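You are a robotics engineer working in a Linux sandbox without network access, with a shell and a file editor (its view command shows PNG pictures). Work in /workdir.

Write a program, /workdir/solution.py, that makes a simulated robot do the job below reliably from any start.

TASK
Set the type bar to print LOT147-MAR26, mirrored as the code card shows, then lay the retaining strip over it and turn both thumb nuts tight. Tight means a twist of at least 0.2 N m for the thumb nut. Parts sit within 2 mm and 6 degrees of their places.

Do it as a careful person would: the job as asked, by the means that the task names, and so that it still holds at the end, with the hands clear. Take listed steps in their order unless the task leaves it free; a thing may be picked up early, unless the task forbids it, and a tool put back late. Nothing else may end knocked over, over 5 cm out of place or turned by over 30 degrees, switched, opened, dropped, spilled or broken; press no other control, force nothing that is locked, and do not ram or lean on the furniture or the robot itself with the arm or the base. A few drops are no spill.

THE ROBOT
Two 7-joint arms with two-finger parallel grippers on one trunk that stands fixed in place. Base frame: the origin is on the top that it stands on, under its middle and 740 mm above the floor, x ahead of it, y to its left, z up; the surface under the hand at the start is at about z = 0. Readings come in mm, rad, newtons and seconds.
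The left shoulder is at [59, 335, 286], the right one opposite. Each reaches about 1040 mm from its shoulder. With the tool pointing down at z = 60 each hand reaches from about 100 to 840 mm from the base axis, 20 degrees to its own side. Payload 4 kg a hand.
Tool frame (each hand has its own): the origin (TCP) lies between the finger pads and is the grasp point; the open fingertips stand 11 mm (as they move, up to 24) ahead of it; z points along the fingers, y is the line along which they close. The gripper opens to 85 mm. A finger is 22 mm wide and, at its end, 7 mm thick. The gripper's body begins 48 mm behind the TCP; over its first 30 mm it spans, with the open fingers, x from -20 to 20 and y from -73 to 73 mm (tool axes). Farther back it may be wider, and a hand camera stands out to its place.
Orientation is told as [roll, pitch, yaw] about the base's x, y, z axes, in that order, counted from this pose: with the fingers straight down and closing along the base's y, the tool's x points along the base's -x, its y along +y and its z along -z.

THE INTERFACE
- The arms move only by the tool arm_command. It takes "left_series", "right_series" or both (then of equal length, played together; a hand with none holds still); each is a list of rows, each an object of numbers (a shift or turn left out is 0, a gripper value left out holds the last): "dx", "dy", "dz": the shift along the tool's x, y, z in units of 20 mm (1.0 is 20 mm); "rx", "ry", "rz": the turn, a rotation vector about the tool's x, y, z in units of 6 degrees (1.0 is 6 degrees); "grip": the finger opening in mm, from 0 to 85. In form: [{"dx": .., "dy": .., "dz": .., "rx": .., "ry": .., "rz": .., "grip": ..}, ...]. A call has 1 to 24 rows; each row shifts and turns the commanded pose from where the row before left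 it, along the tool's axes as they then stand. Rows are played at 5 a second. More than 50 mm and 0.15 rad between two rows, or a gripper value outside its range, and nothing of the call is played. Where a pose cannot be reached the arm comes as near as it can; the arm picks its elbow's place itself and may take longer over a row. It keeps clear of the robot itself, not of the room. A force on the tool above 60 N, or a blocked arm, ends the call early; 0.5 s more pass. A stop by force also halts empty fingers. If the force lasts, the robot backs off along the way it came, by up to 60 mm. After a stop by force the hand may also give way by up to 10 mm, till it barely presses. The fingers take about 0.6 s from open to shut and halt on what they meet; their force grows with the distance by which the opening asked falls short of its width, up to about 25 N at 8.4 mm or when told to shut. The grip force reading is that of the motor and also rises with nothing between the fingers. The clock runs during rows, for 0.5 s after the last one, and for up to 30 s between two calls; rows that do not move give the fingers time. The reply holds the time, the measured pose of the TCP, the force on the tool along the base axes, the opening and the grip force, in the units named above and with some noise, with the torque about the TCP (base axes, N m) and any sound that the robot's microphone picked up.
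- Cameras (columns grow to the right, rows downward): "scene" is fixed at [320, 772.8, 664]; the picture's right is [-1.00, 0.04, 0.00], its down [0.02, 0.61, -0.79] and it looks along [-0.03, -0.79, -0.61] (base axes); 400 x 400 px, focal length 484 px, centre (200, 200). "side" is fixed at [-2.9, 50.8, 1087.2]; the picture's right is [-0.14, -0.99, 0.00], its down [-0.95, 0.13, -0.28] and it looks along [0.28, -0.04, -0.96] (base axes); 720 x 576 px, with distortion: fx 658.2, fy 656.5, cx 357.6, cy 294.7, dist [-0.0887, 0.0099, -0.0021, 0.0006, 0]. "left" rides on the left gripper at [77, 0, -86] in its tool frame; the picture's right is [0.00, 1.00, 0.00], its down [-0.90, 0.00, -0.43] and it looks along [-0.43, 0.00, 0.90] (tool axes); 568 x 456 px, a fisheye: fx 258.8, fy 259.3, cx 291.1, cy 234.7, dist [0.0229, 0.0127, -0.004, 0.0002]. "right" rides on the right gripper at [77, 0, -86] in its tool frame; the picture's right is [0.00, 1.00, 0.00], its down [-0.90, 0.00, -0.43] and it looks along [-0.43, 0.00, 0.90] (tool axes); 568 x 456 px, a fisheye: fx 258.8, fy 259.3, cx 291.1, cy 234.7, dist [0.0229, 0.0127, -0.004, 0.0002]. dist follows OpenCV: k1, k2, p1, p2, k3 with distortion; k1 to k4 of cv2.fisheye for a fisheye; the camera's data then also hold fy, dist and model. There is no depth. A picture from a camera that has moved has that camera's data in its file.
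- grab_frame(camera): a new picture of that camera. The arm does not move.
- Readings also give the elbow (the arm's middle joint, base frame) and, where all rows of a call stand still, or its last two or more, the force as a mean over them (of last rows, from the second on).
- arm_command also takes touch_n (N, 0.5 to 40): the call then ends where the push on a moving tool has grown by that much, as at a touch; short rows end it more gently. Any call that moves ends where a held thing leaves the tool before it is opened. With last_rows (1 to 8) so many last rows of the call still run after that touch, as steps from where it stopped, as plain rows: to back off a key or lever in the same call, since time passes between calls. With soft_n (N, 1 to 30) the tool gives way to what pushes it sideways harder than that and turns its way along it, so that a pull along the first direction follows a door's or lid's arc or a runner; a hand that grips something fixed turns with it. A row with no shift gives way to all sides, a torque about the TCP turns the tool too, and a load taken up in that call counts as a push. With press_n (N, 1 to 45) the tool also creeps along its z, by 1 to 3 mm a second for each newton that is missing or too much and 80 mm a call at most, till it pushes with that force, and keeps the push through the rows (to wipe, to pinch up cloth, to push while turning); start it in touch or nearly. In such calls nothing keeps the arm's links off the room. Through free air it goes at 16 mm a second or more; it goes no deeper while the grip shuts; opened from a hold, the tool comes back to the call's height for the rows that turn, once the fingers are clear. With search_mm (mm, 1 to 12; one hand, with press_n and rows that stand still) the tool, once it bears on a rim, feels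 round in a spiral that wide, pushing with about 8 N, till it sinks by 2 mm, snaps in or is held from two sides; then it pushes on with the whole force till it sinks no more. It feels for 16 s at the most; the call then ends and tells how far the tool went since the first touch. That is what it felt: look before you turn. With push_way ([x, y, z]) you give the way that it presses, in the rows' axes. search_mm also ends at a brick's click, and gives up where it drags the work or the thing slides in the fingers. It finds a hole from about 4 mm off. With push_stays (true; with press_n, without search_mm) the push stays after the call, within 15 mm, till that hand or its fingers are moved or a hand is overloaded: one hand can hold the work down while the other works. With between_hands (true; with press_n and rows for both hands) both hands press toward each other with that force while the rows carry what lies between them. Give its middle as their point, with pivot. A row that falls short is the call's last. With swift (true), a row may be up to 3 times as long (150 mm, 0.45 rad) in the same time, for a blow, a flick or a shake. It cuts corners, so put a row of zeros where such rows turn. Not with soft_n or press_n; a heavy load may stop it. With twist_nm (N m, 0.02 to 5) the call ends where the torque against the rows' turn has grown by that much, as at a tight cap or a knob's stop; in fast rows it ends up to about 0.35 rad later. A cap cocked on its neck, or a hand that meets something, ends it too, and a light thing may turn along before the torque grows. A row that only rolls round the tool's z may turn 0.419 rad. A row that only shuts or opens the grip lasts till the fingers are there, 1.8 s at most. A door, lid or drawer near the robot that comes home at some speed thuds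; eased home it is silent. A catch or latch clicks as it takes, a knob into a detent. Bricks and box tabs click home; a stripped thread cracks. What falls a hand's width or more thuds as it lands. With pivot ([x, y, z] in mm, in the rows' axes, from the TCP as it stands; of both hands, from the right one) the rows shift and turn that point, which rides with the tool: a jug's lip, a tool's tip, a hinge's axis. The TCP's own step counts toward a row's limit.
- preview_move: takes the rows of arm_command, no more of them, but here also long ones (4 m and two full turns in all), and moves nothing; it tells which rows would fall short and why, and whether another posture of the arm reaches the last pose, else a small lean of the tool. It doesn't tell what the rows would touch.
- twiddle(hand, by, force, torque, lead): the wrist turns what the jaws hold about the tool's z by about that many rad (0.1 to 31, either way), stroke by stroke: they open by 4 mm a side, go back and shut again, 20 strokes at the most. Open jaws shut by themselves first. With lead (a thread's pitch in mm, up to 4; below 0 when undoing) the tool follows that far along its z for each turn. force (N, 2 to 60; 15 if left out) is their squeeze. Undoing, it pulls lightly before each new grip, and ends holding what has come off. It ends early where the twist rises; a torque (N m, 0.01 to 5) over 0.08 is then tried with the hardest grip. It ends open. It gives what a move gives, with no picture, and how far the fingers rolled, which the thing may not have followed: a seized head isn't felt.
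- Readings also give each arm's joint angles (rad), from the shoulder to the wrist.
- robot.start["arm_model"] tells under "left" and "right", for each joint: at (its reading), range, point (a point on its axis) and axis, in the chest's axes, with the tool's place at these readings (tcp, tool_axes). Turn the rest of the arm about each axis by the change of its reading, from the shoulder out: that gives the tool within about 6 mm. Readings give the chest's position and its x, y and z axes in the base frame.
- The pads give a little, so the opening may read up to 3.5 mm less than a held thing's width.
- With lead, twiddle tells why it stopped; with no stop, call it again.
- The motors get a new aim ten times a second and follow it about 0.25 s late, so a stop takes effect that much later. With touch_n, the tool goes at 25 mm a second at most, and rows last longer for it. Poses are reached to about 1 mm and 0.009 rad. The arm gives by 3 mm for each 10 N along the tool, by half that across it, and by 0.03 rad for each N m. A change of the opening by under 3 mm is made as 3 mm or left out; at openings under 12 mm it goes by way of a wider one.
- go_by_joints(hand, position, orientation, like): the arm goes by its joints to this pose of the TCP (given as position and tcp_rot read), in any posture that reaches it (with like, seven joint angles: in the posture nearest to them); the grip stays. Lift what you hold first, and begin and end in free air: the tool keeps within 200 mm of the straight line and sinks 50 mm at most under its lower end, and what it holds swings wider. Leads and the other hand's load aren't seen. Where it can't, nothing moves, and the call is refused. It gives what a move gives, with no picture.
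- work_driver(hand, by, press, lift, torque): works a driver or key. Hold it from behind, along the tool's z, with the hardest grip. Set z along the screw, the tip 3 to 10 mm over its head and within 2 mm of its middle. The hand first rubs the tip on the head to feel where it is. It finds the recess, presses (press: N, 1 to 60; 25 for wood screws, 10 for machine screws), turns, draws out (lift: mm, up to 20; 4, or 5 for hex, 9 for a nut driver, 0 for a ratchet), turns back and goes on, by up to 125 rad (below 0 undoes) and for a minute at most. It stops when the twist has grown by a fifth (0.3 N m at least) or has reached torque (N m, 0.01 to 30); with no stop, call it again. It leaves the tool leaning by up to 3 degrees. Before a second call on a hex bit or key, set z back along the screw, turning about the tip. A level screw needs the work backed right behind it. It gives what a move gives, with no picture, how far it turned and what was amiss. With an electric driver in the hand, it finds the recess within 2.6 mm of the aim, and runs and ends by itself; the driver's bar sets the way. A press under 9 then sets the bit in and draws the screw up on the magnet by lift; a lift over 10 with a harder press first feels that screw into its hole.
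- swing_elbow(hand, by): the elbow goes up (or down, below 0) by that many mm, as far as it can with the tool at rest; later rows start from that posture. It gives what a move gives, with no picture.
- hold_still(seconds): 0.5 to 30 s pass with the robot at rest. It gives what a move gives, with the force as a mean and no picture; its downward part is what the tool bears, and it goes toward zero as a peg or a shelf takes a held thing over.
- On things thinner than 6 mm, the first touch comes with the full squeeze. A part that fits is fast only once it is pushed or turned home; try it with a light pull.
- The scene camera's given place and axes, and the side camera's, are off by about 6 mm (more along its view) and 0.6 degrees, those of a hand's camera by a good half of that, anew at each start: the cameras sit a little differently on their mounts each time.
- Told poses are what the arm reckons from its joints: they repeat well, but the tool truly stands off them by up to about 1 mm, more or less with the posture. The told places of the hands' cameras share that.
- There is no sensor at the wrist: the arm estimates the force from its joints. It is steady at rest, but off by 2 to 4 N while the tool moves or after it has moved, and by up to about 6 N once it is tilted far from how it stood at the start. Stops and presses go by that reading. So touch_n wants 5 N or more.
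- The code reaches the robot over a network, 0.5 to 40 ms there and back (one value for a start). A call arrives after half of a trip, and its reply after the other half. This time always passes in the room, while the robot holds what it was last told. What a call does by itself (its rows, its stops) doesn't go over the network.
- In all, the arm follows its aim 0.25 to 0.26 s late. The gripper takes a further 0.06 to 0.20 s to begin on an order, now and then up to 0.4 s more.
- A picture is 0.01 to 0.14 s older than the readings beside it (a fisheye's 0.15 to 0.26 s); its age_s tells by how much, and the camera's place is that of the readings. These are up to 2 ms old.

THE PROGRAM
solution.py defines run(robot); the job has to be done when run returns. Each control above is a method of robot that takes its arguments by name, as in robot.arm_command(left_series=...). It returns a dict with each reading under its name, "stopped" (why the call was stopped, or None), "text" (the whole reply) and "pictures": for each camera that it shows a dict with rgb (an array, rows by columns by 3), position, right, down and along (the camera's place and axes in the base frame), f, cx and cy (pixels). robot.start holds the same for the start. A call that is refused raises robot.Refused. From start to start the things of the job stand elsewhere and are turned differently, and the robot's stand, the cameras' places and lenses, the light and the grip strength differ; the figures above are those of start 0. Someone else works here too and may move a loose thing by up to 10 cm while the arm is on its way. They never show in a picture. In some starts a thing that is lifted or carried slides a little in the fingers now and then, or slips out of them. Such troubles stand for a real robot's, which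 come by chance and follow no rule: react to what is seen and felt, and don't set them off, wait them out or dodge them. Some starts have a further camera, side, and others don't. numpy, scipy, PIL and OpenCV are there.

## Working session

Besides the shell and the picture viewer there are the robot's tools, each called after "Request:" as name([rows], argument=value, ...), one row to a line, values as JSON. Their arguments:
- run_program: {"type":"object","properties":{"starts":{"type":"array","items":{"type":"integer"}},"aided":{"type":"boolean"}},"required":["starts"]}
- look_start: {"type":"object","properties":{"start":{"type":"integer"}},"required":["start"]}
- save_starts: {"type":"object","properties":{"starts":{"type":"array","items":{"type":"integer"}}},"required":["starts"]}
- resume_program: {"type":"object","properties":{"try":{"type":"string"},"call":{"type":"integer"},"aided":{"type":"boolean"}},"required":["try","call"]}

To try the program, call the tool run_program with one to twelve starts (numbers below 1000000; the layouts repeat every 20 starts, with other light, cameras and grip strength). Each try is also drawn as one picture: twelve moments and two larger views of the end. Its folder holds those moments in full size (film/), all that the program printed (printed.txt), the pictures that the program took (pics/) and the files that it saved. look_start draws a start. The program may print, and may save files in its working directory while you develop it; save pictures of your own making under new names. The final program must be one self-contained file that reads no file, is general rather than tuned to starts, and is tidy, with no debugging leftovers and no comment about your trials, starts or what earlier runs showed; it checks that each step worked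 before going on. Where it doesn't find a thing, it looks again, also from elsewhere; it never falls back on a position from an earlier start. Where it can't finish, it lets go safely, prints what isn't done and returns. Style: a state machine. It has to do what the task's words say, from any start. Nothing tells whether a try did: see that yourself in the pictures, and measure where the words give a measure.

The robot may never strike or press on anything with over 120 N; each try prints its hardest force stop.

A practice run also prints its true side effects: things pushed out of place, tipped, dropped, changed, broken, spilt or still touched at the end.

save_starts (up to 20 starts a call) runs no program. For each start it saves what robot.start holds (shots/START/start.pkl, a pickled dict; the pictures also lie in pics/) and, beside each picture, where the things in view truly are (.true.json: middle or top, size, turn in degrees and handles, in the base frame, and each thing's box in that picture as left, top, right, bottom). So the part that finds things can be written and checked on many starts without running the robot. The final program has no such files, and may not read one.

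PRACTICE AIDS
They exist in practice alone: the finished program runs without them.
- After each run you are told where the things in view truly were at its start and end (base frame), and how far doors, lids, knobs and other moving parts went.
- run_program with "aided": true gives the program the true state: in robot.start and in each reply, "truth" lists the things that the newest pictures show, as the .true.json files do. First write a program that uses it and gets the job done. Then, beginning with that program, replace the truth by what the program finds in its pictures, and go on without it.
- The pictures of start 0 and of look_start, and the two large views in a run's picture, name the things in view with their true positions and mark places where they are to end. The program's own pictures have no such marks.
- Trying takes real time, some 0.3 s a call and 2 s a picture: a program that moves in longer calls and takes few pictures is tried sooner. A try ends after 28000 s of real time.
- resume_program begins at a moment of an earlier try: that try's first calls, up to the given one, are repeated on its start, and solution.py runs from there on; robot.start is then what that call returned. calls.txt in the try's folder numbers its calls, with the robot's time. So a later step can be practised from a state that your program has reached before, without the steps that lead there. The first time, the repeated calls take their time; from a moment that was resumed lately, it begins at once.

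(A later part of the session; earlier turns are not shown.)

Request:
run_program(starts=[41,44,45,46,47,49,50,51,52,53,54,55], aided=true)

```text
start 41: the program ran to its end; ended at 970 s after 449 calls; force stops 0; side effects: none; picture: runs/015_start41/film.png
truly, at the start (base frame, mm): letter l slug middle [305.0, -383.0, 21.0], turned -54.0 degrees; letter o slug middle [256.0, -415.0, 21.0], turned -61.0 degrees; letter t slug middle [316.0, 184.0, 21.0], turned 75.0 degrees; figure one slug middle [359.0, 126.0, 21.0], turned -105.0 degrees; figure four slug middle [305.0, -489.0, 21.0], turned -59.0 degrees; figure seven slug middle [328.0, 227.0, 21.0], turned -110.0 degrees; dash slug middle [396.0, 253.0, 21.0], turned -101.0 degrees; letter m slug middle [371.0, 168.0, 21.0], turned -110.0 degrees; letter a slug middle [340.0, 269.0, 21.0], turned -103.0 degrees; letter r slug middle [281.0, -347.0, 21.0], turned 128.0 degrees; figure two slug middle [232.0, -378.0, 21.0], turned 126.0 degrees; figure six slug middle [384.0, 210.0, 21.0], turned -103.0 degrees; retaining strip middle [445.0, -100.0, 16.0], turned -90.0 degrees; thumb nut middle [484.0, -277.0, 6.0], turned 149.0 degrees; thumb nut middle [378.0, -79.0, 6.0], turned -16.0 degrees; type leaflet middle [676.0, -364.0, 133.0], turned -100.0 degrees
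truly, at the end (base frame, mm): letter l slug middle [265.0, -194.0, 39.0], turned -90.0 degrees; letter o slug middle [265.0, -176.0, 39.0], turned -90.0 degrees; letter t slug middle [265.0, -160.0, 39.0], turned -90.0 degrees; figure one slug middle [265.0, -143.0, 39.0], turned -90.0 degrees; figure four slug middle [265.0, -125.0, 39.0], turned -90.0 degrees; figure seven slug middle [265.0, -108.0, 39.0], turned -90.0 degrees; dash slug middle [265.0, -92.0, 39.0], turned -90.0 degrees; letter m slug middle [265.0, -75.0, 39.0], turned -90.0 degrees; letter a slug middle [265.0, -57.0, 39.0], turned -90.0 degrees; letter r slug middle [265.0, -41.0, 39.0], turned -90.0 degrees; figure two slug middle [265.0, -24.0, 39.0], turned -90.0 degrees; figure six slug middle [265.0, -7.0, 39.0], turned -90.0 degrees; retaining strip middle [265.0, -100.0, 38.0], turned -90.0 degrees; thumb nut middle [265.0, -224.0, 48.0], turned 133.0 degrees; thumb nut middle [265.0, 24.0, 48.0], turned -42.0 degrees; figure five slug middle [329.0, -420.0, 21.0], turned -61.0 degrees
Done: the type is set and clamped.

start 44: the program ran to its end; ended at 832 s after 377 calls; force stops 0; side effects: none; picture: runs/015_start44/film.png
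truly, at the start (base frame, mm): letter l slug middle [422.0, -317.0, 21.0], turned -79.0 degrees; letter o slug middle [365.0, -325.0, 21.0], turned -86.0 degrees; letter t slug middle [358.0, 199.0, 21.0], turned 77.0 degrees; figure one slug middle [404.0, 142.0, 21.0], turned -103.0 degrees; figure four slug middle [376.0, -412.0, 21.0], turned -84.0 degrees; figure seven slug middle [369.0, 242.0, 21.0], turned -108.0 degrees; dash slug middle [436.0, 270.0, 21.0], turned -99.0 degrees; letter m slug middle [415.0, 185.0, 21.0], turned -108.0 degrees; letter a slug middle [380.0, 285.0, 21.0], turned -101.0 degrees; letter r slug middle [416.0, -274.0, 21.0], turned 103.0 degrees; figure two slug middle [359.0, -281.0, 21.0], turned 101.0 degrees; figure six slug middle [425.0, 228.0, 21.0], turned -101.0 degrees; retaining strip middle [445.0, -50.0, 16.0], turned -90.0 degrees; thumb nut middle [221.0, 210.0, 6.0], turned -92.0 degrees; thumb nut middle [152.0, -187.0, 6.0], turned -67.0 degrees; type leaflet middle [632.0, -290.0, 133.0], turned -98.0 degrees
truly, at the end (base frame, mm): letter l slug middle [265.0, -144.0, 39.0], turned -90.0 degrees; letter o slug middle [265.0, -126.0, 39.0], turned -90.0 degrees; letter t slug middle [391.0, 59.0, 7.0], turned -155.0 degrees; figure one slug middle [404.0, 142.0, 21.0], turned -103.0 degrees; figure four slug middle [376.0, -412.0, 21.0], turned -84.0 degrees; figure seven slug middle [369.0, 242.0, 21.0], turned -108.0 degrees; dash slug middle [436.0, 270.0, 21.0], turned -99.0 degrees; letter m slug middle [415.0, 185.0, 21.0], turned -108.0 degrees; letter a slug middle [380.0, 285.0, 21.0], turned -101.0 degrees; letter r slug middle [416.0, -274.0, 21.0], turned 103.0 degrees; figure two slug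 middle [359.0, -281.0, 21.0], turned 101.0 degrees; figure six slug middle [425.0, 228.0, 21.0], turned -101.0 degrees; retaining strip middle [445.0, -50.0, 16.0], turned -90.0 degrees; thumb nut middle [221.0, 210.0, 6.0], turned -92.0 degrees; thumb nut middle [152.0, -187.0, 6.0], turned -67.0 degrees; letter f slug middle [370.0, -369.0, 21.0], turned -81.0 degrees
the left hand was stopped: stopped in row 19 (left hand): the held thing left the tool; the commanded pose is now the measured one
the slug T is not in sight
the slug T is not in sight
the slug T is not in sight
the slug T is not in sight
the slug T is not in sight
the slug T is not in sight
the slug T is not in sight
the slug T is not in sight
the slug T is not in sight
the slug T is not in sight
the slug T is not in sight
the slug T is not in sight
the slug T is not in sight
the slug T is not in sight
Not done: slug T, slug 1, slug 4, slug 7, slug -, slug M, slug A, slug R, slug 2, slug 6, retaining strip, right thumb nut, left thumb nut

start 45: the program ran to its end; ended at 917 s after 439 calls; force stops 0; side effects: none; picture: runs/015_start45/film.png
truly, at the start (base frame, mm): letter l slug middle [301.0, -376.0, 21.0], turned -112.0 degrees; letter o slug middle [248.0, -352.0, 21.0], turned -119.0 degrees; letter t slug middle [242.0, 161.0, 21.0], turned 95.0 degrees; figure one slug middle [304.0, 121.0, 21.0], turned -85.0 degrees; figure four slug middle [211.0, -432.0, 21.0], turned -117.0 degrees; figure seven slug middle [239.0, 205.0, 21.0], turned -90.0 degrees; dash slug middle [293.0, 253.0, 21.0], turned -81.0 degrees; letter m slug middle [300.0, 165.0, 21.0], turned -90.0 degrees; letter a slug middle [236.0, 248.0, 21.0], turned -83.0 degrees; letter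 r slug middle [319.0, -336.0, 21.0], turned 70.0 degrees; figure two slug middle [267.0, -312.0, 21.0], turned 68.0 degrees; figure six slug middle [297.0, 209.0, 21.0], turned -83.0 degrees; retaining strip middle [395.0, -100.0, 16.0], turned -90.0 degrees; thumb nut middle [312.0, -178.0, 6.0], turned -180.0 degrees; thumb nut middle [425.0, 81.0, 6.0], turned 90.0 degrees; code card middle [612.0, 122.0, 133.0], turned -93.0 degrees
truly, at the end (base frame, mm): letter l slug middle [215.0, -193.0, 39.0], turned -90.0 degrees; letter o slug middle [215.0, -177.0, 39.0], turned -90.0 degrees; letter t slug middle [215.0, -160.0, 39.0], turned -90.0 degrees; figure one slug middle [215.0, -143.0, 39.0], turned -90.0 degrees; figure four slug middle [215.0, -125.0, 39.0], turned -90.0 degrees; figure seven slug middle [215.0, -108.0, 39.0], turned -90.0 degrees; dash slug middle [215.0, -91.0, 39.0], turned -90.0 degrees; letter m slug middle [215.0, -75.0, 39.0], turned -90.0 degrees; letter a slug middle [215.0, -57.0, 39.0], turned -90.0 degrees; letter r slug middle [215.0, -41.0, 39.0], turned -90.0 degrees; figure two slug middle [215.0, -23.0, 39.0], turned -90.0 degrees; figure six slug middle [215.0, -7.0, 39.0], turned -90.0 degrees; retaining strip middle [215.0, -99.0, 38.0], turned -90.0 degrees; thumb nut middle [215.0, -224.0, 48.0], turned 138.0 degrees; thumb nut middle [215.0, 24.0, 48.0], turned 63.0 degrees; figure five slug middle [282.0, -416.0, 21.0], turned -119.0 degrees
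Done: the type is set and clamped.

start 46: the program ran to its end; ended at 956 s after 561 calls; force stops 0; side effects: lt nut0 is still touched; picture: runs/015_start46/film.png
truly, at the start (base frame, mm): letter l slug middle [337.0, -244.0, 21.0], turned -88.0 degrees; letter o slug middle [279.0, -243.0, 21.0], turned -95.0 degrees; letter t slug middle [407.0, 256.0, 21.0], turned 84.0 degrees; figure one slug middle [459.0, 205.0, 21.0], turned -96.0 degrees; figure four slug middle [277.0, -331.0, 21.0], turned -93.0 degrees; figure seven slug middle [413.0, 300.0, 21.0], turned -101.0 degrees; dash slug middle [476.0, 336.0, 21.0], turned -92.0 degrees; letter m slug middle [465.0, 248.0, 21.0], turned -101.0 degrees; letter a slug middle [419.0, 343.0, 21.0], turned -94.0 degrees; letter r slug middle [338.0, -200.0, 21.0], turned 94.0 degrees; figure two slug middle [280.0, -199.0, 21.0], turned 92.0 degrees; figure six slug middle [471.0, 292.0, 21.0], turned -94.0 degrees; retaining strip middle [445.0, 0.0, 16.0], turned -90.0 degrees; thumb nut middle [310.0, 248.0, 6.0], turned -137.0 degrees; thumb nut middle [346.0, 94.0, 6.0], turned -152.0 degrees; figure three slug middle [402.0, 212.0, 21.0], turned -99.0 degrees
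truly, at the end (base frame, mm): letter l slug middle [265.0, -93.0, 39.0], turned -90.0 degrees; letter o slug middle [265.0, -76.0, 39.0], turned -90.0 degrees; letter t slug middle [265.0, -60.0, 39.0], turned -90.0 degrees; figure one slug middle [265.0, -43.0, 39.0], turned -90.0 degrees; figure four slug middle [265.0, -26.0, 39.0], turned -91.0 degrees; figure seven slug middle [265.0, -9.0, 39.0], turned -89.0 degrees; dash slug middle [265.0, 8.0, 39.0], turned -90.0 degrees; letter m slug middle [265.0, 26.0, 39.0], turned -90.0 degrees; letter a slug middle [265.0, 42.0, 39.0], turned -90.0 degrees; letter r slug middle [265.0, 60.0, 39.0], turned -90.0 degrees; figure two slug middle [265.0, 76.0, 39.0], turned -90.0 degrees; figure six slug middle [265.0, 93.0, 39.0], turned -90.0 degrees; retaining strip middle [265.0, -1.0, 38.0], turned -90.0 degrees; thumb nut middle [390.0, 521.0, 302.0], turned -77.0 degrees; thumb nut middle [266.0, -124.0, 48.0], turned -40.0 degrees; figure five slug middle [336.0, -288.0, 21.0], turned -95.0 degrees
the left camera's views of the bar do not agree
the slug A has shifted in the fingers
the left hand was stopped: stopped in row 7 (left hand): the held thing left the tool; the commanded pose is now the measured one
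the right thumb nut has shifted in the fingers
the right hand was stopped: stopped in row 4 (right hand): the held thing left the tool; the commanded pose is now the measured one
the right thumb nut did not go in
the right thumb nut did not go in
the right thumb nut did not go in
the right thumb nut did not go in
the right thumb nut did not go in
the right thumb nut did not go in
the right thumb nut did not go in
the right thumb nut did not go in
the right thumb nut did not go in
the right thumb nut did not go in
Not done: right thumb nut, left thumb nut

start 47: the program ran to its end; ended at 1081 s after 613 calls; force stops 0; side effects: none; picture: runs/015_start47/film.png
truly, at the start (base frame, mm): letter l slug middle [286.0, -253.0, 21.0], turned -91.0 degrees; letter o slug middle [229.0, -248.0, 21.0], turned -98.0 degrees; letter t slug middle [303.0, 301.0, 21.0], turned 94.0 degrees; figure one slug middle [363.0, 260.0, 21.0], turned -86.0 degrees; figure four slug middle [222.0, -336.0, 21.0], turned -96.0 degrees; figure seven slug middle [300.0, 345.0, 21.0], turned -91.0 degrees; dash slug middle [356.0, 392.0, 21.0], turned -82.0 degrees; letter m slug middle [361.0, 304.0, 21.0], turned -91.0 degrees; letter a slug middle [298.0, 389.0, 21.0], turned -84.0 degrees; letter r slug middle [290.0, -209.0, 21.0], turned 91.0 degrees; figure two slug middle [232.0, -204.0, 21.0], turned 89.0 degrees; figure six slug middle [358.0, 348.0, 21.0], turned -84.0 degrees; retaining strip middle [395.0, 50.0, 16.0], turned -90.0 degrees; thumb nut middle [458.0, 252.0, 6.0], turned -166.0 degrees; thumb nut middle [287.0, 20.0, 6.0], turned 172.0 degrees; figure three slug middle [305.0, 257.0, 21.0], turned -89.0 degrees
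truly, at the end (base frame, mm): letter l slug middle [215.0, -44.0, 39.0], turned -90.0 degrees; letter o slug middle [215.0, -26.0, 39.0], turned -90.0 degrees; letter t slug middle [215.0, -10.0, 39.0], turned -90.0 degrees; figure one slug middle [215.0, 7.0, 39.0], turned -90.0 degrees; figure four slug middle [215.0, 24.0, 39.0], turned -90.0 degrees; figure seven slug middle [215.0, 42.0, 39.0], turned -91.0 degrees; dash slug middle [215.0, 58.0, 39.0], turned -90.0 degrees; letter m slug middle [215.0, 76.0, 39.0], turned -90.0 degrees; letter a slug middle [215.0, 92.0, 39.0], turned -90.0 degrees; letter r slug middle [215.0, 109.0, 39.0], turned -90.0 degrees; figure two slug middle [215.0, 126.0, 39.0], turned -89.0 degrees; figure six slug middle [215.0, 144.0, 39.0], turned -90.0 degrees; retaining strip middle [216.0, 49.0, 38.0], turned -90.0 degrees; thumb nut middle [215.0, 174.0, 48.0], turned 163.0 degrees; thumb nut middle [215.0, -74.0, 48.0], turned 109.0 degrees; type tray middle [331.0, 324.0, 5.0], turned -87.0 degrees
the slug A has shifted in the fingers
the slug A has shifted in the fingers
the slug A has shifted in the fingers
the slug A has shifted in the fingers
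the slug A has shifted in the fingers
the slug A has shifted in the fingers
the slug A has shifted in the fingers
the slug A has shifted in the fingers
the slug A has shifted in the fingers
the slug A has shifted in the fingers
the slug A has shifted in the fingers
the slug A has shifted in the fingers
the slug A has shifted in the fingers
the slug A has shifted in the fingers
the left thumb nut has moved
Done: the type is set and clamped.

start 49: the program ran to its end; ended at 893 s after 408 calls; force stops 0; side effects: none; picture: runs/015_start49/film.png
truly, at the start (base frame, mm): letter l slug middle [381.0, -331.0, 21.0], turned -68.0 degrees; letter o slug middle [327.0, -350.0, 21.0], turned -75.0 degrees; letter t slug middle [382.0, 206.0, 21.0], turned 87.0 degrees; figure one slug middle [437.0, 158.0, 21.0], turned -93.0 degrees; figure four slug middle [356.0, -433.0, 21.0], turned -73.0 degrees; figure seven slug middle [385.0, 250.0, 21.0], turned -98.0 degrees; dash slug middle [445.0, 290.0, 21.0], turned -89.0 degrees; letter m slug middle [440.0, 202.0, 21.0], turned -98.0 degrees; letter a slug middle [388.0, 294.0, 21.0], turned -91.0 degrees; letter r slug middle [367.0, -289.0, 21.0], turned 114.0 degrees; figure two slug middle [312.0, -308.0, 21.0], turned 112.0 degrees; figure six slug middle [443.0, 246.0, 21.0], turned -91.0 degrees; retaining strip middle [445.0, -50.0, 16.0], turned -90.0 degrees; thumb nut middle [516.0, 62.0, 6.0], turned -136.0 degrees; thumb nut middle [521.0, -102.0, 6.0], turned -131.0 degrees; type leaflet middle [679.0, -285.0, 133.0], turned -85.0 degrees
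truly, at the end (base frame, mm): letter l slug middle [265.0, -144.0, 39.0], turned -90.0 degrees; letter o slug middle [265.0, -126.0, 39.0], turned -90.0 degrees; letter t slug middle [265.0, -110.0, 39.0], turned -90.0 degrees; figure one slug middle [265.0, -93.0, 39.0], turned -90.0 degrees; figure four slug middle [265.0, -75.0, 39.0], turned -90.0 degrees; figure seven slug middle [265.0, -59.0, 39.0], turned -90.0 degrees; dash slug middle [265.0, -41.0, 39.0], turned -90.0 degrees; letter m slug middle [265.0, -25.0, 39.0], turned -90.0 degrees; letter a slug middle [265.0, -8.0, 39.0], turned -90.0 degrees; letter r slug middle [265.0, 9.0, 39.0], turned -90.0 degrees; figure two slug middle [265.0, 26.0, 39.0], turned -90.0 degrees; figure six slug middle [265.0, 43.0, 39.0], turned -90.0 degrees; retaining strip middle [266.0, -50.0, 38.0], turned -90.0 degrees; thumb nut middle [265.0, 74.0, 48.0], turned 174.0 degrees; thumb nut middle [265.0, -174.0, 48.0], turned 158.0 degrees; letter f slug middle [341.0, -391.0, 21.0], turned -70.0 degrees
Done: the type is set and clamped.

start 50: the program ran to its end; ended at 803 s after 396 calls; force stops 0; side effects: none; picture: runs/015_start50/film.png
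truly, at the start (base frame, mm): letter l slug middle [370.0, -304.0, 21.0], turned -98.0 degrees; letter o slug middle [313.0, -293.0, 21.0], turned -105.0 degrees; letter t slug middle [320.0, 250.0, 21.0], turned 62.0 degrees; figure one slug middle [350.0, 184.0, 21.0], turned -118.0 degrees; figure four slug middle [296.0, -380.0, 21.0], turned -103.0 degrees; figure seven slug middle [341.0, 289.0, 21.0], turned -123.0 degrees; dash slug middle [413.0, 300.0, 21.0], turned -114.0 degrees; letter m slug middle [371.0, 223.0, 21.0], turned -123.0 degrees; letter a slug middle [363.0, 328.0, 21.0], turned -116.0 degrees; letter r slug middle [378.0, -261.0, 21.0], turned 84.0 degrees; figure two slug middle [322.0, -250.0, 21.0], turned 82.0 degrees; figure six slug middle [392.0, 261.0, 21.0], turned -116.0 degrees; retaining strip middle [445.0, -50.0, 16.0], turned -90.0 degrees; thumb nut middle [323.0, -43.0, 6.0], turned -27.0 degrees; thumb nut middle [347.0, -147.0, 6.0], turned -161.0 degrees; code card middle [620.0, 154.0, 133.0], turned -86.0 degrees
truly, at the end (base frame, mm): letter l slug middle [265.0, -143.0, 39.0], turned -90.0 degrees; letter o slug middle [265.0, -127.0, 39.0], turned -90.0 degrees; letter t slug middle [265.0, -110.0, 39.0], turned -90.0 degrees; figure one slug middle [265.0, -93.0, 39.0], turned -90.0 degrees; figure four slug middle [265.0, -75.0, 39.0], turned -90.0 degrees; figure seven slug middle [265.0, -58.0, 39.0], turned -90.0 degrees; dash slug middle [265.0, -41.0, 39.0], turned -90.0 degrees; letter m slug middle [265.0, -24.0, 39.0], turned -90.0 degrees; letter a slug middle [265.0, -8.0, 39.0], turned -90.0 degrees; letter r slug middle [265.0, 10.0, 39.0], turned -90.0 degrees; figure two slug middle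 [265.0, 27.0, 39.0], turned -90.0 degrees; figure six slug middle [265.0, 44.0, 39.0], turned -90.0 degrees; retaining strip middle [266.0, -51.0, 38.0], turned -90.0 degrees; thumb nut middle [265.0, 74.0, 48.0], turned -117.0 degrees; thumb nut middle [265.0, -174.0, 48.0], turned 169.0 degrees; figure five slug middle [362.0, -347.0, 21.0], turned -105.0 degrees
Done: the type is set and clamped.

start 51: the program ran to its end; ended at 785 s after 386 calls; force stops 0; side effects: none; picture: runs/015_start51/film.png
truly, at the start (base frame, mm): letter l slug middle [418.0, -326.0, 21.0], turned -79.0 degrees; letter o slug middle [361.0, -333.0, 21.0], turned -86.0 degrees; letter t slug middle [290.0, 232.0, 21.0], turned 102.0 degrees; figure one slug middle [355.0, 201.0, 21.0], turned -78.0 degrees; figure four slug middle [373.0, -421.0, 21.0], turned -84.0 degrees; figure seven slug middle [281.0, 275.0, 21.0], turned -83.0 degrees; dash slug middle [329.0, 330.0, 21.0], turned -74.0 degrees; letter m slug middle [347.0, 244.0, 21.0], turned -83.0 degrees; letter a slug middle [272.0, 318.0, 21.0], turned -76.0 degrees; letter r slug middle [412.0, -282.0, 21.0], turned 103.0 degrees; figure two slug middle [355.0, -290.0, 21.0], turned 101.0 degrees; figure six slug middle [338.0, 287.0, 21.0], turned -76.0 degrees; retaining strip middle [445.0, -50.0, 16.0], turned -90.0 degrees; thumb nut middle [342.0, -92.0, 6.0], turned 138.0 degrees; thumb nut middle [365.0, -2.0, 6.0], turned -121.0 degrees; code card middle [640.0, 162.0, 133.0], turned -105.0 degrees
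truly, at the end (base frame, mm): letter l slug middle [265.0, -143.0, 39.0], turned -90.0 degrees; letter o slug middle [265.0, -127.0, 39.0], turned -90.0 degrees; letter t slug middle [265.0, -109.0, 39.0], turned -90.0 degrees; figure one slug middle [265.0, -93.0, 39.0], turned -90.0 degrees; figure four slug middle [265.0, -75.0, 39.0], turned -90.0 degrees; figure seven slug middle [265.0, -59.0, 39.0], turned -90.0 degrees; dash slug middle [265.0, -41.0, 39.0], turned -90.0 degrees; letter m slug middle [265.0, -25.0, 39.0], turned -90.0 degrees; letter a slug middle [265.0, -8.0, 39.0], turned -90.0 degrees; letter r slug middle [265.0, 10.0, 39.0], turned -90.0 degrees; figure two slug middle [265.0, 27.0, 39.0], turned -90.0 degrees; figure six slug middle [265.0, 43.0, 39.0], turned -90.0 degrees; retaining strip middle [265.0, -50.0, 38.0], turned -90.0 degrees; thumb nut middle [265.0, -174.0, 48.0], turned 83.0 degrees; thumb nut middle [265.0, 74.0, 48.0], turned -147.0 degrees; letter f slug middle [367.0, -377.0, 21.0], turned -81.0 degrees
Done: the type is set and clamped.

start 52: the program ran to its end; ended at 1234 s after 581 calls; force stops 0; side effects: none; picture: runs/015_start52/film.png
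truly, at the start (base frame, mm): letter l slug middle [431.0, -296.0, 21.0], turned -103.0 degrees; letter o slug middle [375.0, -280.0, 21.0], turned -110.0 degrees; letter t slug middle [371.0, 206.0, 21.0], turned 92.0 degrees; figure one slug middle [429.0, 163.0, 21.0], turned -88.0 degrees; figure four slug middle [352.0, -365.0, 21.0], turned -108.0 degrees; figure seven slug middle [371.0, 250.0, 21.0], turned -93.0 degrees; dash slug middle [428.0, 295.0, 21.0], turned -84.0 degrees; letter m slug middle [429.0, 207.0, 21.0], turned -93.0 degrees; letter a slug middle [370.0, 294.0, 21.0], turned -86.0 degrees; letter r slug middle [443.0, -253.0, 21.0], turned 79.0 degrees; figure two slug middle [387.0, -238.0, 21.0], turned 77.0 degrees; figure six slug middle [429.0, 251.0, 21.0], turned -86.0 degrees; retaining strip middle [445.0, -50.0, 16.0], turned -90.0 degrees; thumb nut middle [264.0, 224.0, 6.0], turned 88.0 degrees; thumb nut middle [317.0, 39.0, 6.0], turned 52.0 degrees; code card middle [613.0, 176.0, 133.0], turned -88.0 degrees
truly, at the end (base frame, mm): letter l slug middle [265.0, -143.0, 39.0], turned -90.0 degrees; letter o slug middle [265.0, -126.0, 39.0], turned -90.0 degrees; letter t slug middle [265.0, -110.0, 39.0], turned -90.0 degrees; figure one slug middle [265.0, -93.0, 39.0], turned -90.0 degrees; figure four slug middle [265.0, -75.0, 39.0], turned -90.0 degrees; figure seven slug middle [265.0, -58.0, 39.0], turned -90.0 degrees; dash slug middle [265.0, -42.0, 39.0], turned -90.0 degrees; letter m slug middle [265.0, -24.0, 39.0], turned -90.0 degrees; letter a slug middle [265.0, -8.0, 39.0], turned -90.0 degrees; letter r slug middle [265.0, 9.0, 39.0], turned -90.0 degrees; figure two slug middle [265.0, 27.0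, 39.0], turned -90.0 degrees; figure six slug middle [265.0, 43.0, 39.0], turned -90.0 degrees; retaining strip middle [266.0, -51.0, 38.0], turned -90.0 degrees; thumb nut middle [265.0, 74.0, 48.0], turned 68.0 degrees; thumb nut middle [265.0, -174.0, 48.0], turned -39.0 degrees; figure five slug middle [419.0, -338.0, 21.0], turned -110.0 degrees
the right camera's views of the bar do not agree
the right camera's views of the bar do not agree
the left thumb nut does not get tight
the left thumb nut is not in sight
the left thumb nut is not in sight
the left thumb nut is not in sight
the left thumb nut is not in sight
the left thumb nut is not in sight
the left thumb nut is not in sight
the left thumb nut is not in sight
the left thumb nut is not in sight
the left thumb nut is not in sight
the left thumb nut is not in sight
the left thumb nut is not in sight
the left thumb nut is not in sight
Not done: left thumb nut

start 53: the program ran to its end; ended at 836 s after 435 calls; force stops 0; side effects: none; picture: runs/015_start53/film.png
truly, at the start (base frame, mm): letter l slug middle [394.0, -314.0, 21.0], turned -56.0 degrees; letter o slug middle [344.0, -344.0, 21.0], turned -63.0 degrees; letter t slug middle [308.0, 235.0, 21.0], turned 83.0 degrees; figure one slug middle [359.0, 183.0, 21.0], turned -97.0 degrees; figure four slug middle [390.0, -419.0, 21.0], turned -61.0 degrees; figure seven slug middle [314.0, 279.0, 21.0], turned -102.0 degrees; dash slug middle [377.0, 314.0, 21.0], turned -93.0 degrees; letter m slug middle [365.0, 227.0, 21.0], turned -102.0 degrees; letter a slug middle [320.0, 322.0, 21.0], turned -95.0 degrees; letter r slug middle [371.0, -276.0, 21.0], turned 126.0 degrees; figure two slug middle [321.0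, -306.0, 21.0], turned 124.0 degrees; figure six slug middle [371.0, 271.0, 21.0], turned -95.0 degrees; retaining strip middle [445.0, -50.0, 16.0], turned -90.0 degrees; thumb nut middle [529.0, 74.0, 6.0], turned 169.0 degrees; thumb nut middle [466.0, 133.0, 6.0], turned 7.0 degrees; type leaflet middle [624.0, -332.0, 133.0], turned -92.0 degrees
truly, at the end (base frame, mm): letter l slug middle [265.0, -144.0, 39.0], turned -90.0 degrees; letter o slug middle [265.0, -127.0, 39.0], turned -90.0 degrees; letter t slug middle [265.0, -110.0, 39.0], turned -90.0 degrees; figure one slug middle [265.0, -92.0, 39.0], turned -90.0 degrees; figure four slug middle [265.0, -75.0, 39.0], turned -90.0 degrees; figure seven slug middle [265.0, -59.0, 39.0], turned -91.0 degrees; dash slug middle [265.0, -41.0, 39.0], turned -90.0 degrees; letter m slug middle [265.0, -24.0, 39.0], turned -90.0 degrees; letter a slug middle [265.0, -7.0, 39.0], turned -91.0 degrees; letter r slug middle [265.0, 9.0, 39.0], turned -90.0 degrees; figure two slug middle [265.0, 26.0, 39.0], turned -90.0 degrees; figure six slug middle [265.0, 44.0, 39.0], turned -90.0 degrees; retaining strip middle [266.0, -49.0, 38.0], turned -90.0 degrees; thumb nut middle [265.0, -174.0, 48.0], turned 140.0 degrees; thumb nut middle [265.0, 74.0, 48.0], turned -18.0 degrees; letter f slug middle [367.0, -381.0, 21.0], turned -58.0 degrees
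the slug L has shifted in the fingers
the slug O has shifted in the fingers
the left hand was stopped: stopped in row 7 (left hand): the held thing left the tool; the commanded pose is now the measured one
Done: the type is set and clamped.

start 54: the program ran to its end; ended at 991 s after 506 calls; force stops 0; side effects: none; picture: runs/015_start54/film.png
truly, at the start (base frame, mm): letter l slug middle [281.0, -304.0, 21.0], turned -81.0 degrees; letter o slug middle [223.0, -311.0, 21.0], turned -88.0 degrees; letter t slug middle [345.0, 181.0, 21.0], turned 101.0 degrees; figure one slug middle [410.0, 148.0, 21.0], turned -79.0 degrees; figure four slug middle [233.0, -398.0, 21.0], turned -86.0 degrees; figure seven slug middle [338.0, 225.0, 21.0], turned -84.0 degrees; dash slug middle [387.0, 278.0, 21.0], turned -75.0 degrees; letter m slug middle [402.0, 191.0, 21.0], turned -84.0 degrees; letter a slug middle [330.0, 268.0, 21.0], turned -77.0 degrees; letter r slug middle [276.0, -261.0, 21.0], turned 101.0 degrees; figure two slug middle [218.0, -267.0, 21.0], turned 99.0 degrees; figure six slug middle [395.0, 234.0, 21.0], turned -77.0 degrees; retaining strip middle [395.0, -50.0, 16.0], turned -90.0 degrees; thumb nut middle [110.0, 56.0, 6.0], turned 33.0 degrees; thumb nut middle [337.0, -184.0, 6.0], turned -115.0 degrees; type leaflet middle [628.0, -294.0, 133.0], turned -83.0 degrees
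truly, at the end (base frame, mm): letter l slug middle [215.0, -143.0, 39.0], turned -90.0 degrees; letter o slug middle [215.0, -126.0, 39.0], turned -90.0 degrees; letter t slug middle [215.0, -109.0, 39.0], turned -91.0 degrees; figure one slug middle [215.0, -93.0, 39.0], turned -90.0 degrees; figure four slug middle [215.0, -76.0, 39.0], turned -90.0 degrees; figure seven slug middle [215.0, -58.0, 39.0], turned -90.0 degrees; dash slug middle [215.0, -42.0, 39.0], turned -90.0 degrees; letter m slug middle [215.0, -25.0, 39.0], turned -90.0 degrees; letter a slug middle [215.0, -7.0, 39.0], turned -90.0 degrees; letter r slug middle [215.0, 10.0, 39.0], turned -90.0 degrees; figure two slug middle [215.0, 26.0, 39.0], turned -90.0 degrees; figure six slug middle [215.0, 44.0, 39.0], turned -90.0 degrees; retaining strip middle [216.0, -50.0, 38.0], turned -90.0 degrees; thumb nut middle [215.0, 74.0, 48.0], turned -18.0 degrees; thumb nut middle [215.0, -174.0, 48.0], turned -134.0 degrees; figure five slug middle [286.0, -348.0, 21.0], turned -88.0 degrees
the slug A has shifted in the fingers
the slug R has shifted in the fingers
the slug R has shifted in the fingers
the slug R has shifted in the fingers
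the slug R has shifted in the fingers
the slug R has shifted in the fingers
Done: the type is set and clamped.

start 55: the program ran to its end; ended at 907 s after 430 calls; force stops 0; side effects: none; picture: runs/015_start55/film.png
truly, at the start (base frame, mm): letter l slug middle [283.0, -347.0, 21.0], turned -92.0 degrees; letter o slug middle [225.0, -342.0, 21.0], turned -99.0 degrees; letter t slug middle [309.0, 190.0, 21.0], turned 89.0 degrees; figure one slug middle [366.0, 144.0, 21.0], turned -91.0 degrees; figure four slug middle [217.0, -429.0, 21.0], turned -97.0 degrees; figure seven slug middle [311.0, 234.0, 21.0], turned -96.0 degrees; dash slug middle [370.0, 276.0, 21.0], turned -87.0 degrees; letter m slug middle [367.0, 188.0, 21.0], turned -96.0 degrees; letter a slug middle [312.0, 278.0, 21.0], turned -89.0 degrees; letter r slug middle [287.0, -303.0, 21.0], turned 90.0 degrees; figure two slug middle [229.0, -298.0, 21.0], turned 88.0 degrees; figure six slug middle [369.0, 232.0, 21.0], turned -89.0 degrees; retaining strip middle [395.0, -50.0, 16.0], turned -90.0 degrees; thumb nut middle [460.0, -11.0, 6.0], turned -125.0 degrees; thumb nut middle [285.0, -109.0, 6.0], turned 68.0 degrees; code card middle [621.0, 174.0, 133.0], turned -97.0 degrees
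truly, at the end (base frame, mm): letter l slug middle [215.0, -143.0, 39.0], turned -90.0 degrees; letter o slug middle [215.0, -126.0, 39.0], turned -90.0 degrees; letter t slug middle [215.0, -109.0, 39.0], turned -90.0 degrees; figure one slug middle [215.0, -93.0, 39.0], turned -90.0 degrees; figure four slug middle [215.0, -75.0, 39.0], turned -90.0 degrees; figure seven slug middle [215.0, -59.0, 39.0], turned -91.0 degrees; dash slug middle [215.0, -42.0, 39.0], turned -90.0 degrees; letter m slug middle [215.0, -25.0, 39.0], turned -90.0 degrees; letter a slug middle [215.0, -7.0, 39.0], turned -90.0 degrees; letter r slug middle [215.0, 9.0, 39.0], turned -90.0 degrees; figure two slug middle [215.0, 27.0, 39.0], turned -90.0 degrees; figure six slug middle [215.0, 44.0, 39.0], turned -90.0 degrees; retaining strip middle [215.0, -50.0, 38.0], turned -90.0 degrees; thumb nut middle [215.0, 74.0, 48.0], turned -60.0 degrees; thumb nut middle [215.0, -174.0, 48.0], turned 17.0 degrees; figure five slug middle [279.0, -391.0, 21.0], turned -99.0 degrees
Done: the type is set and clamped.
```

```bash
cd /workdir; grep -h "grab keys" runs/015_start41/log.txt | head -1; f(){ grep -v "calibrate:.\|  call .*TOUCH\|'q'" runs/015_start$1/log.txt | grep -B$2 -A$3 -m$4 '!!' | cut -c1-250; }; echo 44; f 44 4 3 1; echo 53; f 53 3 7 3
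```

```text
grab keys ['stopped', 'text', 'taken', 'truth', 'pictures']
44
69 v26 t136 c1 l find_part:slug T [358.7, 199.0, 4.0]@75.7 true [([358.0, 199.0, 21.0], 77.0, 0)]
      in hand at [357.8, 196.0, 43.9]@255.5 exp [358.4, 198.9, 4.0]@75.5 moved [-0.76, -0.0, 0.0] 0.0 true [([359.0, 199.0, 21.0], 74.0, 0)]
74 v28 t142 c0 l pick_up:slug T [358.0, 196.1, 43.9]@255.7 final True w 18.0
      call 80 arm_command l [286.3, -39.2, 120.3] F [-0.7, 1.0, -0.1] w 0.0 stopped in row 19 (left hand): the held thing left the tool; the commanded pose is now the measured one  
   !! Trouble('the left hand was stopped: stopped in row 19 (left hand): the held thing left the tool; the commanded pose is now the measured one')
79 v29 t146 c0 l carry:slug T 
80 v29 t149 c0 l recover:slug T 
83 v29 t164 c6 r survey:slug T bar [264.4, -50.8, 0.0]@-90.1 strip [442.5, -52.5, 12.0]@-90.0 nuts ['[166.0, -198.0, 0.0]@-90.1', '[223.0, 210.0, 0.0]@-90.1'] specks 13
53
      in hand at [391.7, -311.3, 44.2]@302.7 exp [393.3, -313.9, 4.3]@302.7 moved [-0.32, -0.0, 0.0] 0.0 true [([393.0, -314.0, 22.0], -59.0, 0)]
38 v18 t96 c0 r pick_up:slug L [391.6, -311.0, 43.9]@302.5 final True w 18.5
      in hand at [264.4, -140.5, 105.8]@269.9 exp [264.2, -143.9, 65.9]@269.9 moved None 32.8 true [([264.0, -143.0, 81.0], -90.0, 1)]
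   !! Trouble('the slug L has shifted in the fingers')
43 v19 t99 c0 r carry:slug L 
45 v20 t101 c0 r recover:slug L 
47 v20 t108 c0 r set_down:slug L 
51 v20 t111 c1 r find_part:slug L [364.5, -198.9, 0.0]@267.8 true [([365.0, -199.0, 17.0], -90.0, 0)]
      in hand at [364.6, -196.3, 40.1]@267.8 exp [364.6, -199.2, 0.2]@267.8 moved [0.71, -0.0, -0.0] 0.0 true [([365.0, -199.0, 17.0], -92.0, 0)]
55 v22 t117 c0 r pick_up:slug L [364.6, -195.9, 39.9]@267.8 final True w 18.1
      in hand at [263.9, -140.9, 105.5]@269.7 exp [264.0, -143.0, 65.6]@269.7 moved [0.21, -0.08, 0.0] 0.0 true [([264.0, -143.0, 82.0], -90.0, 0)]
--
      in hand at [342.3, -341.8, 44.4]@297.7 exp [343.6, -344.6, 4.5]@-62.3 moved [0.72, -0.0, 0.0] 0.0 true [([343.0, -344.0, 21.0], -63.0, 0)]
72 v27 t138 c0 r pick_up:slug O [342.3, -341.5, 43.9]@297.6 final True w 18.1
      in hand at [264.8, -124.2, 105.7]@269.9 exp [264.6, -126.5, 65.8]@-90.1 moved None 27.8 true [([265.0, -127.0, 79.0], -90.0, 0)]
   !! Trouble('the slug O has shifted in the fingers')
77 v28 t141 c0 r carry:slug O 
79 v29 t143 c0 r recover:slug O 
81 v29 t150 c0 r set_down:slug O 
85 v29 t153 c1 r find_part:slug O [364.1, -199.3, 0.0]@-91.0 true [([365.0, -199.0, 17.0], -90.0, 0)]
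      in hand at [364.3, -196.6, 40.0]@269.0 exp [364.3, -199.5, 0.1]@-91.0 moved [0.29, -0.0, -0.0] 0.0 true [([364.0, -199.0, 17.0], -90.0, 0)]
89 v31 t159 c0 r pick_up:slug O [364.2, -196.3, 39.9]@269.0 final True w 18.1
      in hand at [264.9, -123.2, 105.7]@269.4 exp [265.1, -125.8, 65.8]@-90.6 moved [-0.15, -0.08, -0.0] 0.0 true [([265.0, -126.0, 83.0], -90.0, 0)]
--
      in hand at [446.2, -45.4, 34.6]@89.8 exp [446.3, -45.3, 10.0]@-90.2 moved [5.44, 0.46, 0.0] -0.0 true [([445.0, -50.0, 16.0], -90.0, 0)]
285 v86 t447 c0 l pick_up:retaining strip [445.8, -45.3, 33.7]@89.8 final True w 42.2
      call 291 arm_command l [292.8, -45.4, 91.6] F [2.2, -0.3, -1.0] w 0.0 stopped in row 7 (left hand): the held thing left the tool; the commanded pose is now the measured one  
   !! Trouble('the left hand was stopped: stopped in row 7 (left hand): the held thing left the tool; the commanded pose is now the measured one')
290 v87 t449 c0 l carry:retaining strip 
291 v87 t452 c0 l recover:retaining strip 
294 v87 t466 c8 r survey:retaining strip bar [264.8, -49.8, 0.0]@-90.2 strip [346.9, -50.3, 12.0]@-84.4 nuts ['[529.0, 73.5, 0.0]@-90.2', '[467.5, 132.0, 0.0]@-90.2'] specks 4
303 v91 t478 c1 r find_part:retaining strip [346.0, -47.4, 0.1]@-84.9 true [([347.0, -47.0, 4.0], -85.0, 0)]
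      in hand at [346.0, -47.0, 24.2]@275.0 exp [346.0, -47.0, -0.4]@-85.0 moved [-0.12, -0.52, 0.0] 0.0 true [([346.0, -47.0, 4.0], -85.0, 0)]
307 v93 t484 c0 r pick_up:retaining strip [346.0, -47.4, 24.7]@275.1 final True w 42.2
      in hand at [265.8, -49.1, 90.6]@269.7 exp [265.4, -49.2, 66.0]@-90.3 moved [-0.01, -0.25, 0.0] -0.1 true [([266.0, -49.0, 70.0], -90.0, 0)]
```

```bash
cd /workdir; f(){ grep -v "calibrate:.\|'q'" runs/015_start$1/log.txt | grep -B$2 -A$3 -m$4 '!!' | cut -c1-250; }; echo 46; f 46 3 7 6
```

```text
46
grab keys ['stopped', 'text', 'taken', 'truth', 'pictures']
3 v2 t28 c7 l survey: bar [266.3, 1.4, 0.0]@-90.9 strip [442.5, 2.5, 12.0]@-90.0 nuts ['[346.0, 100.5, 0.0]@-90.9', '[311.5, 255.0, 0.0]@-90.9'] specks 17
   !! Trouble("the left camera's views of the bar do not agree")
20 v10 t52 c0 l recover: 
22 v10 t70 c5 r survey: bar [266.3, 1.4, 0.0]@-90.9 strip [442.5, 2.5, 12.0]@-90.0 nuts ['[347.5, 100.5, 0.0]@-90.9', '[311.5, 255.0, 0.0]@-90.9'] specks 17
48 v22 t115 c1 l search:slug L TMA-1367 specks 9
50 v23 t122 c1 r search:slug L LOTMARF-1234567 specks 2
53 v24 t126 c1 r find_part:slug L [336.6, -244.8, 4.0]@272.3 true [([337.0, -244.0, 21.0], -88.0, 0)]
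      in hand at [336.6, -241.4, 43.8]@272.4 exp [336.8, -244.5, 3.9]@272.4 moved [-0.27, -0.0, -0.0] 0.0 true [([337.0, -244.0, 21.0], -88.0, 0)]
57 v26 t133 c0 r pick_up:slug L [336.5, -241.8, 43.9]@272.3 final True w 18.0
--
      in hand at [419.2, 346.6, 43.3]@85.4 exp [419.0, 343.5, 3.4]@265.4 moved [-0.29, 0.0, 0.0] 0.0 true [([419.0, 343.0, 21.0], -94.0, 0)]
196 v66 t325 c0 l pick_up:slug A [419.2, 346.3, 43.9]@85.4 final True w 18.0
      in hand at [265.2, 45.4, 105.2]@89.6 exp [265.1, 42.7, 65.3]@269.6 moved None -4.2 true [([265.0, 42.0, 83.0], -90.0, 0)]
   !! Trouble('the slug A has shifted in the fingers')
201 v67 t329 c0 l carry:slug A 
203 v68 t331 c0 l recover:slug A 
      call 207 arm_command l [365.2, 32.8, 39.3] F [-0.7, 1.8, -0.3] w 18.0 stopped in row 7 (left hand): TOUCH  
205 v68 t337 c0 l set_down:slug A 
209 v68 t342 c1 l find_part:slug A [365.2, 29.5, 0.0]@269.9 true [([365.0, 30.0, 17.0], -90.0, 0)]
      in hand at [365.2, 32.8, 39.5]@89.7 exp [365.1, 29.9, -0.4]@269.7 moved [0.22, -0.0, -0.0] 0.0 true [([365.0, 29.0, 17.0], -90.0, 0)]
213 v70 t348 c0 l pick_up:slug A [365.2, 32.5, 39.9]@89.9 final True w 18.0
--
      in hand at [346.1, 94.2, 26.2]@119.9 exp [346.1, 94.2, -0.4]@-90.1 moved [-0.55, 0.15, 0.0] 0.0 true [([310.0, 248.0, 6.0], -137.0, 0), ([346.0, 94.0, 6.0], -152.0, 0)]
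304 v95 t492 c0 l pick_up:right thumb nut [346.2, 94.3, 26.6]@119.9 final True w 26.1
      call 310 arm_command l [290.9, -57.1, 91.3] F [-1.4, 0.9, -0.6] w 0.0 stopped in row 7 (left hand): the held thing left the tool; the commanded pose is now the measured one  
   !! Trouble('the left hand was stopped: stopped in row 7 (left hand): the held thing left the tool; the commanded pose is now the measured one')
309 v96 t494 c0 l carry:right thumb nut 
310 v96 t497 c0 l recover:right thumb nut 
313 v96 t512 c7 r survey:right thumb nut bar [265.0, -0.1, 0.0]@-90.1 strip [265.6, 0.1, 34.0]@-90.0 nuts ['[317.5, -36.0, 0.0]@-90.1', '[310.0, 247.5, 0.0]@-90.1'] specks 3
322 v100 t524 c1 r find_part:right thumb nut [316.9, -35.2, 0.0]@-90.1 true [([310.0, 248.0, 6.0], -137.0, 0), ([318.0, -35.0, 6.0], -169.0, 180)]
      in hand at [317.2, -35.0, 26.4]@359.9 exp [317.2, -34.9, -0.2]@-90.1 moved [-1.0, 0.0, 0.0] 0.0 true [([310.0, 248.0, 6.0], -137.0, 0), ([318.0, -35.0, 6.0], -169.0, 180)]
326 v102 t531 c0 r pick_up:right thumb nut [316.9, -35.2, 26.6]@359.9 final True w 25.5
      in hand at [264.5, -123.1, 92.3]@305.3 exp [265.2, -123.8, 65.7]@-144.7 moved None 54.6 true [([310.0, 248.0, 6.0], -137.0, 0), ([265.0, -123.0, 72.0], 137.0, 180)]
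   !! Trouble('the right thumb nut has shifted in the fingers')
331 v103 t534 c0 r carry:right thumb nut 
333 v104 t536 c0 r recover:right thumb nut 
      call 337 arm_command r [363.9, -29.7, 26.3] F [-1.3, 1.8, 2.6] w 25.5 stopped in row 7 (right hand): TOUCH  
335 v104 t543 c0 r set_down:right thumb nut 
339 v104 t548 c1 r find_part:right thumb nut [363.4, -28.3, 0.0]@-90.1 true [([310.0, 248.0, 6.0], -137.0, 0), ([365.0, -30.0, 6.0], -169.0, 180)]
      in hand at [363.4, -28.4, 26.6]@330.1 exp [363.4, -28.4, 0.0]@-89.9 moved [0.62, -0.13, 0.0] 0.0 true [([310.0, 248.0, 6.0], -137.0, 0), ([365.0, -29.0, 6.0], -169.0, 180)]
343 v106 t554 c0 r pick_up:right thumb nut [363.4, -28.3, 26.6]@329.9 final True w 26.1
--
      call 352 arm_command r [264.9, -123.3, 74.9] F [-2.1, 1.4, 2.2] w 26.1 stopped in row 5 (right hand): TOUCH  
350 v108 t560 c0 r put_in:right thumb nut 
      call 354 arm_command r [265.9, -124.3, 78.2] F [-1.8, 1.2, 2.0] w 0.0 stopped in row 4 (right hand): the held thing left the tool; the commanded pose is now the measured one  
   !! Trouble('the right hand was stopped: stopped in row 4 (right hand): the held thing left the tool; the commanded pose is now the measured one')
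352 v108 t564 c0 r run_down:right thumb nut 
354 v108 t567 c0 r recover:right thumb nut 
356 v108 t582 c7 l survey:right thumb nut bar [265.0, -0.1, 0.0]@-90.1 strip [265.6, 0.1, 34.0]@-90.0 nuts ['[311.5, 247.5, 0.0]@-90.1', 'None'] specks 4
365 v112 t592 c1 l find_part:right thumb nut [310.3, 248.1, 0.0]@-90.1 true [([310.0, 248.0, 6.0], -137.0, 0), ([266.0, -124.0, 48.0], 61.0, 180)]
      in hand at [310.3, 248.4, 26.7]@119.9 exp [310.2, 248.4, 0.1]@-90.1 moved [0.35, 0.2, 0.0] 0.0 true [([310.0, 248.0, 6.0], -137.0, 0), ([266.0, -124.0, 48.0], 61.0, 180)]
369 v114 t599 c0 l pick_up:right thumb nut [310.3, 248.1, 26.6]@119.9 final True w 25.5
      in hand at [264.9, -123.1, 92.1]@125.0 exp [264.9, -123.6, 65.5]@-85.0 moved [-0.16, -0.11, 0.0] 0.0 true [([265.0, -123.0, 71.0], -132.0, 0), ([266.0, -124.0, 48.0], 61.0, 180)]
374 v115 t604 c0 l carry:right thumb nut 
      call 378 arm_command l [264.3, -123.6, 80.9] F [0.3, 1.3, 0.8] w 25.5 stopped in row 4 (left hand): TOUCH  
      call 379 arm_command l [268.2, -122.7, 80.5] F [-2.0, 3.1, 8.3] w 25.5  {'the left tool went since the first touch': [3.7, 1.0, -0.4]} 
   !! Trouble('the right thumb nut did not go in')
376 v116 t623 c0 l put_in:right thumb nut 
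379 v116 t625 c0 l recover:right thumb nut 
      call 383 arm_command l [363.0, 151.1, 26.4] F [-1.1, 1.5, 1.1] w 25.5 stopped in row 7 (left hand): TOUCH  
381 v116 t633 c0 l set_down:right thumb nut 
385 v116 t637 c1 l find_part:right thumb nut [363.1, 151.3, 0.0]@-90.1 true [([363.0, 151.0, 6.0], -137.0, 0), ([266.0, -124.0, 48.0], 58.0, 180)]
      in hand at [363.0, 151.5, 26.3]@119.8 exp [363.0, 151.5, -0.3]@-90.2 moved [-0.3, 0.52, 0.0] 0.0 true [([363.0, 151.0, 6.0], -137.0, 1), ([266.0, -124.0, 48.0], 58.0, 180)]
389 v118 t644 c0 l pick_up:right thumb nut [363.1, 151.3, 26.6]@119.9 final True w 25.5
```

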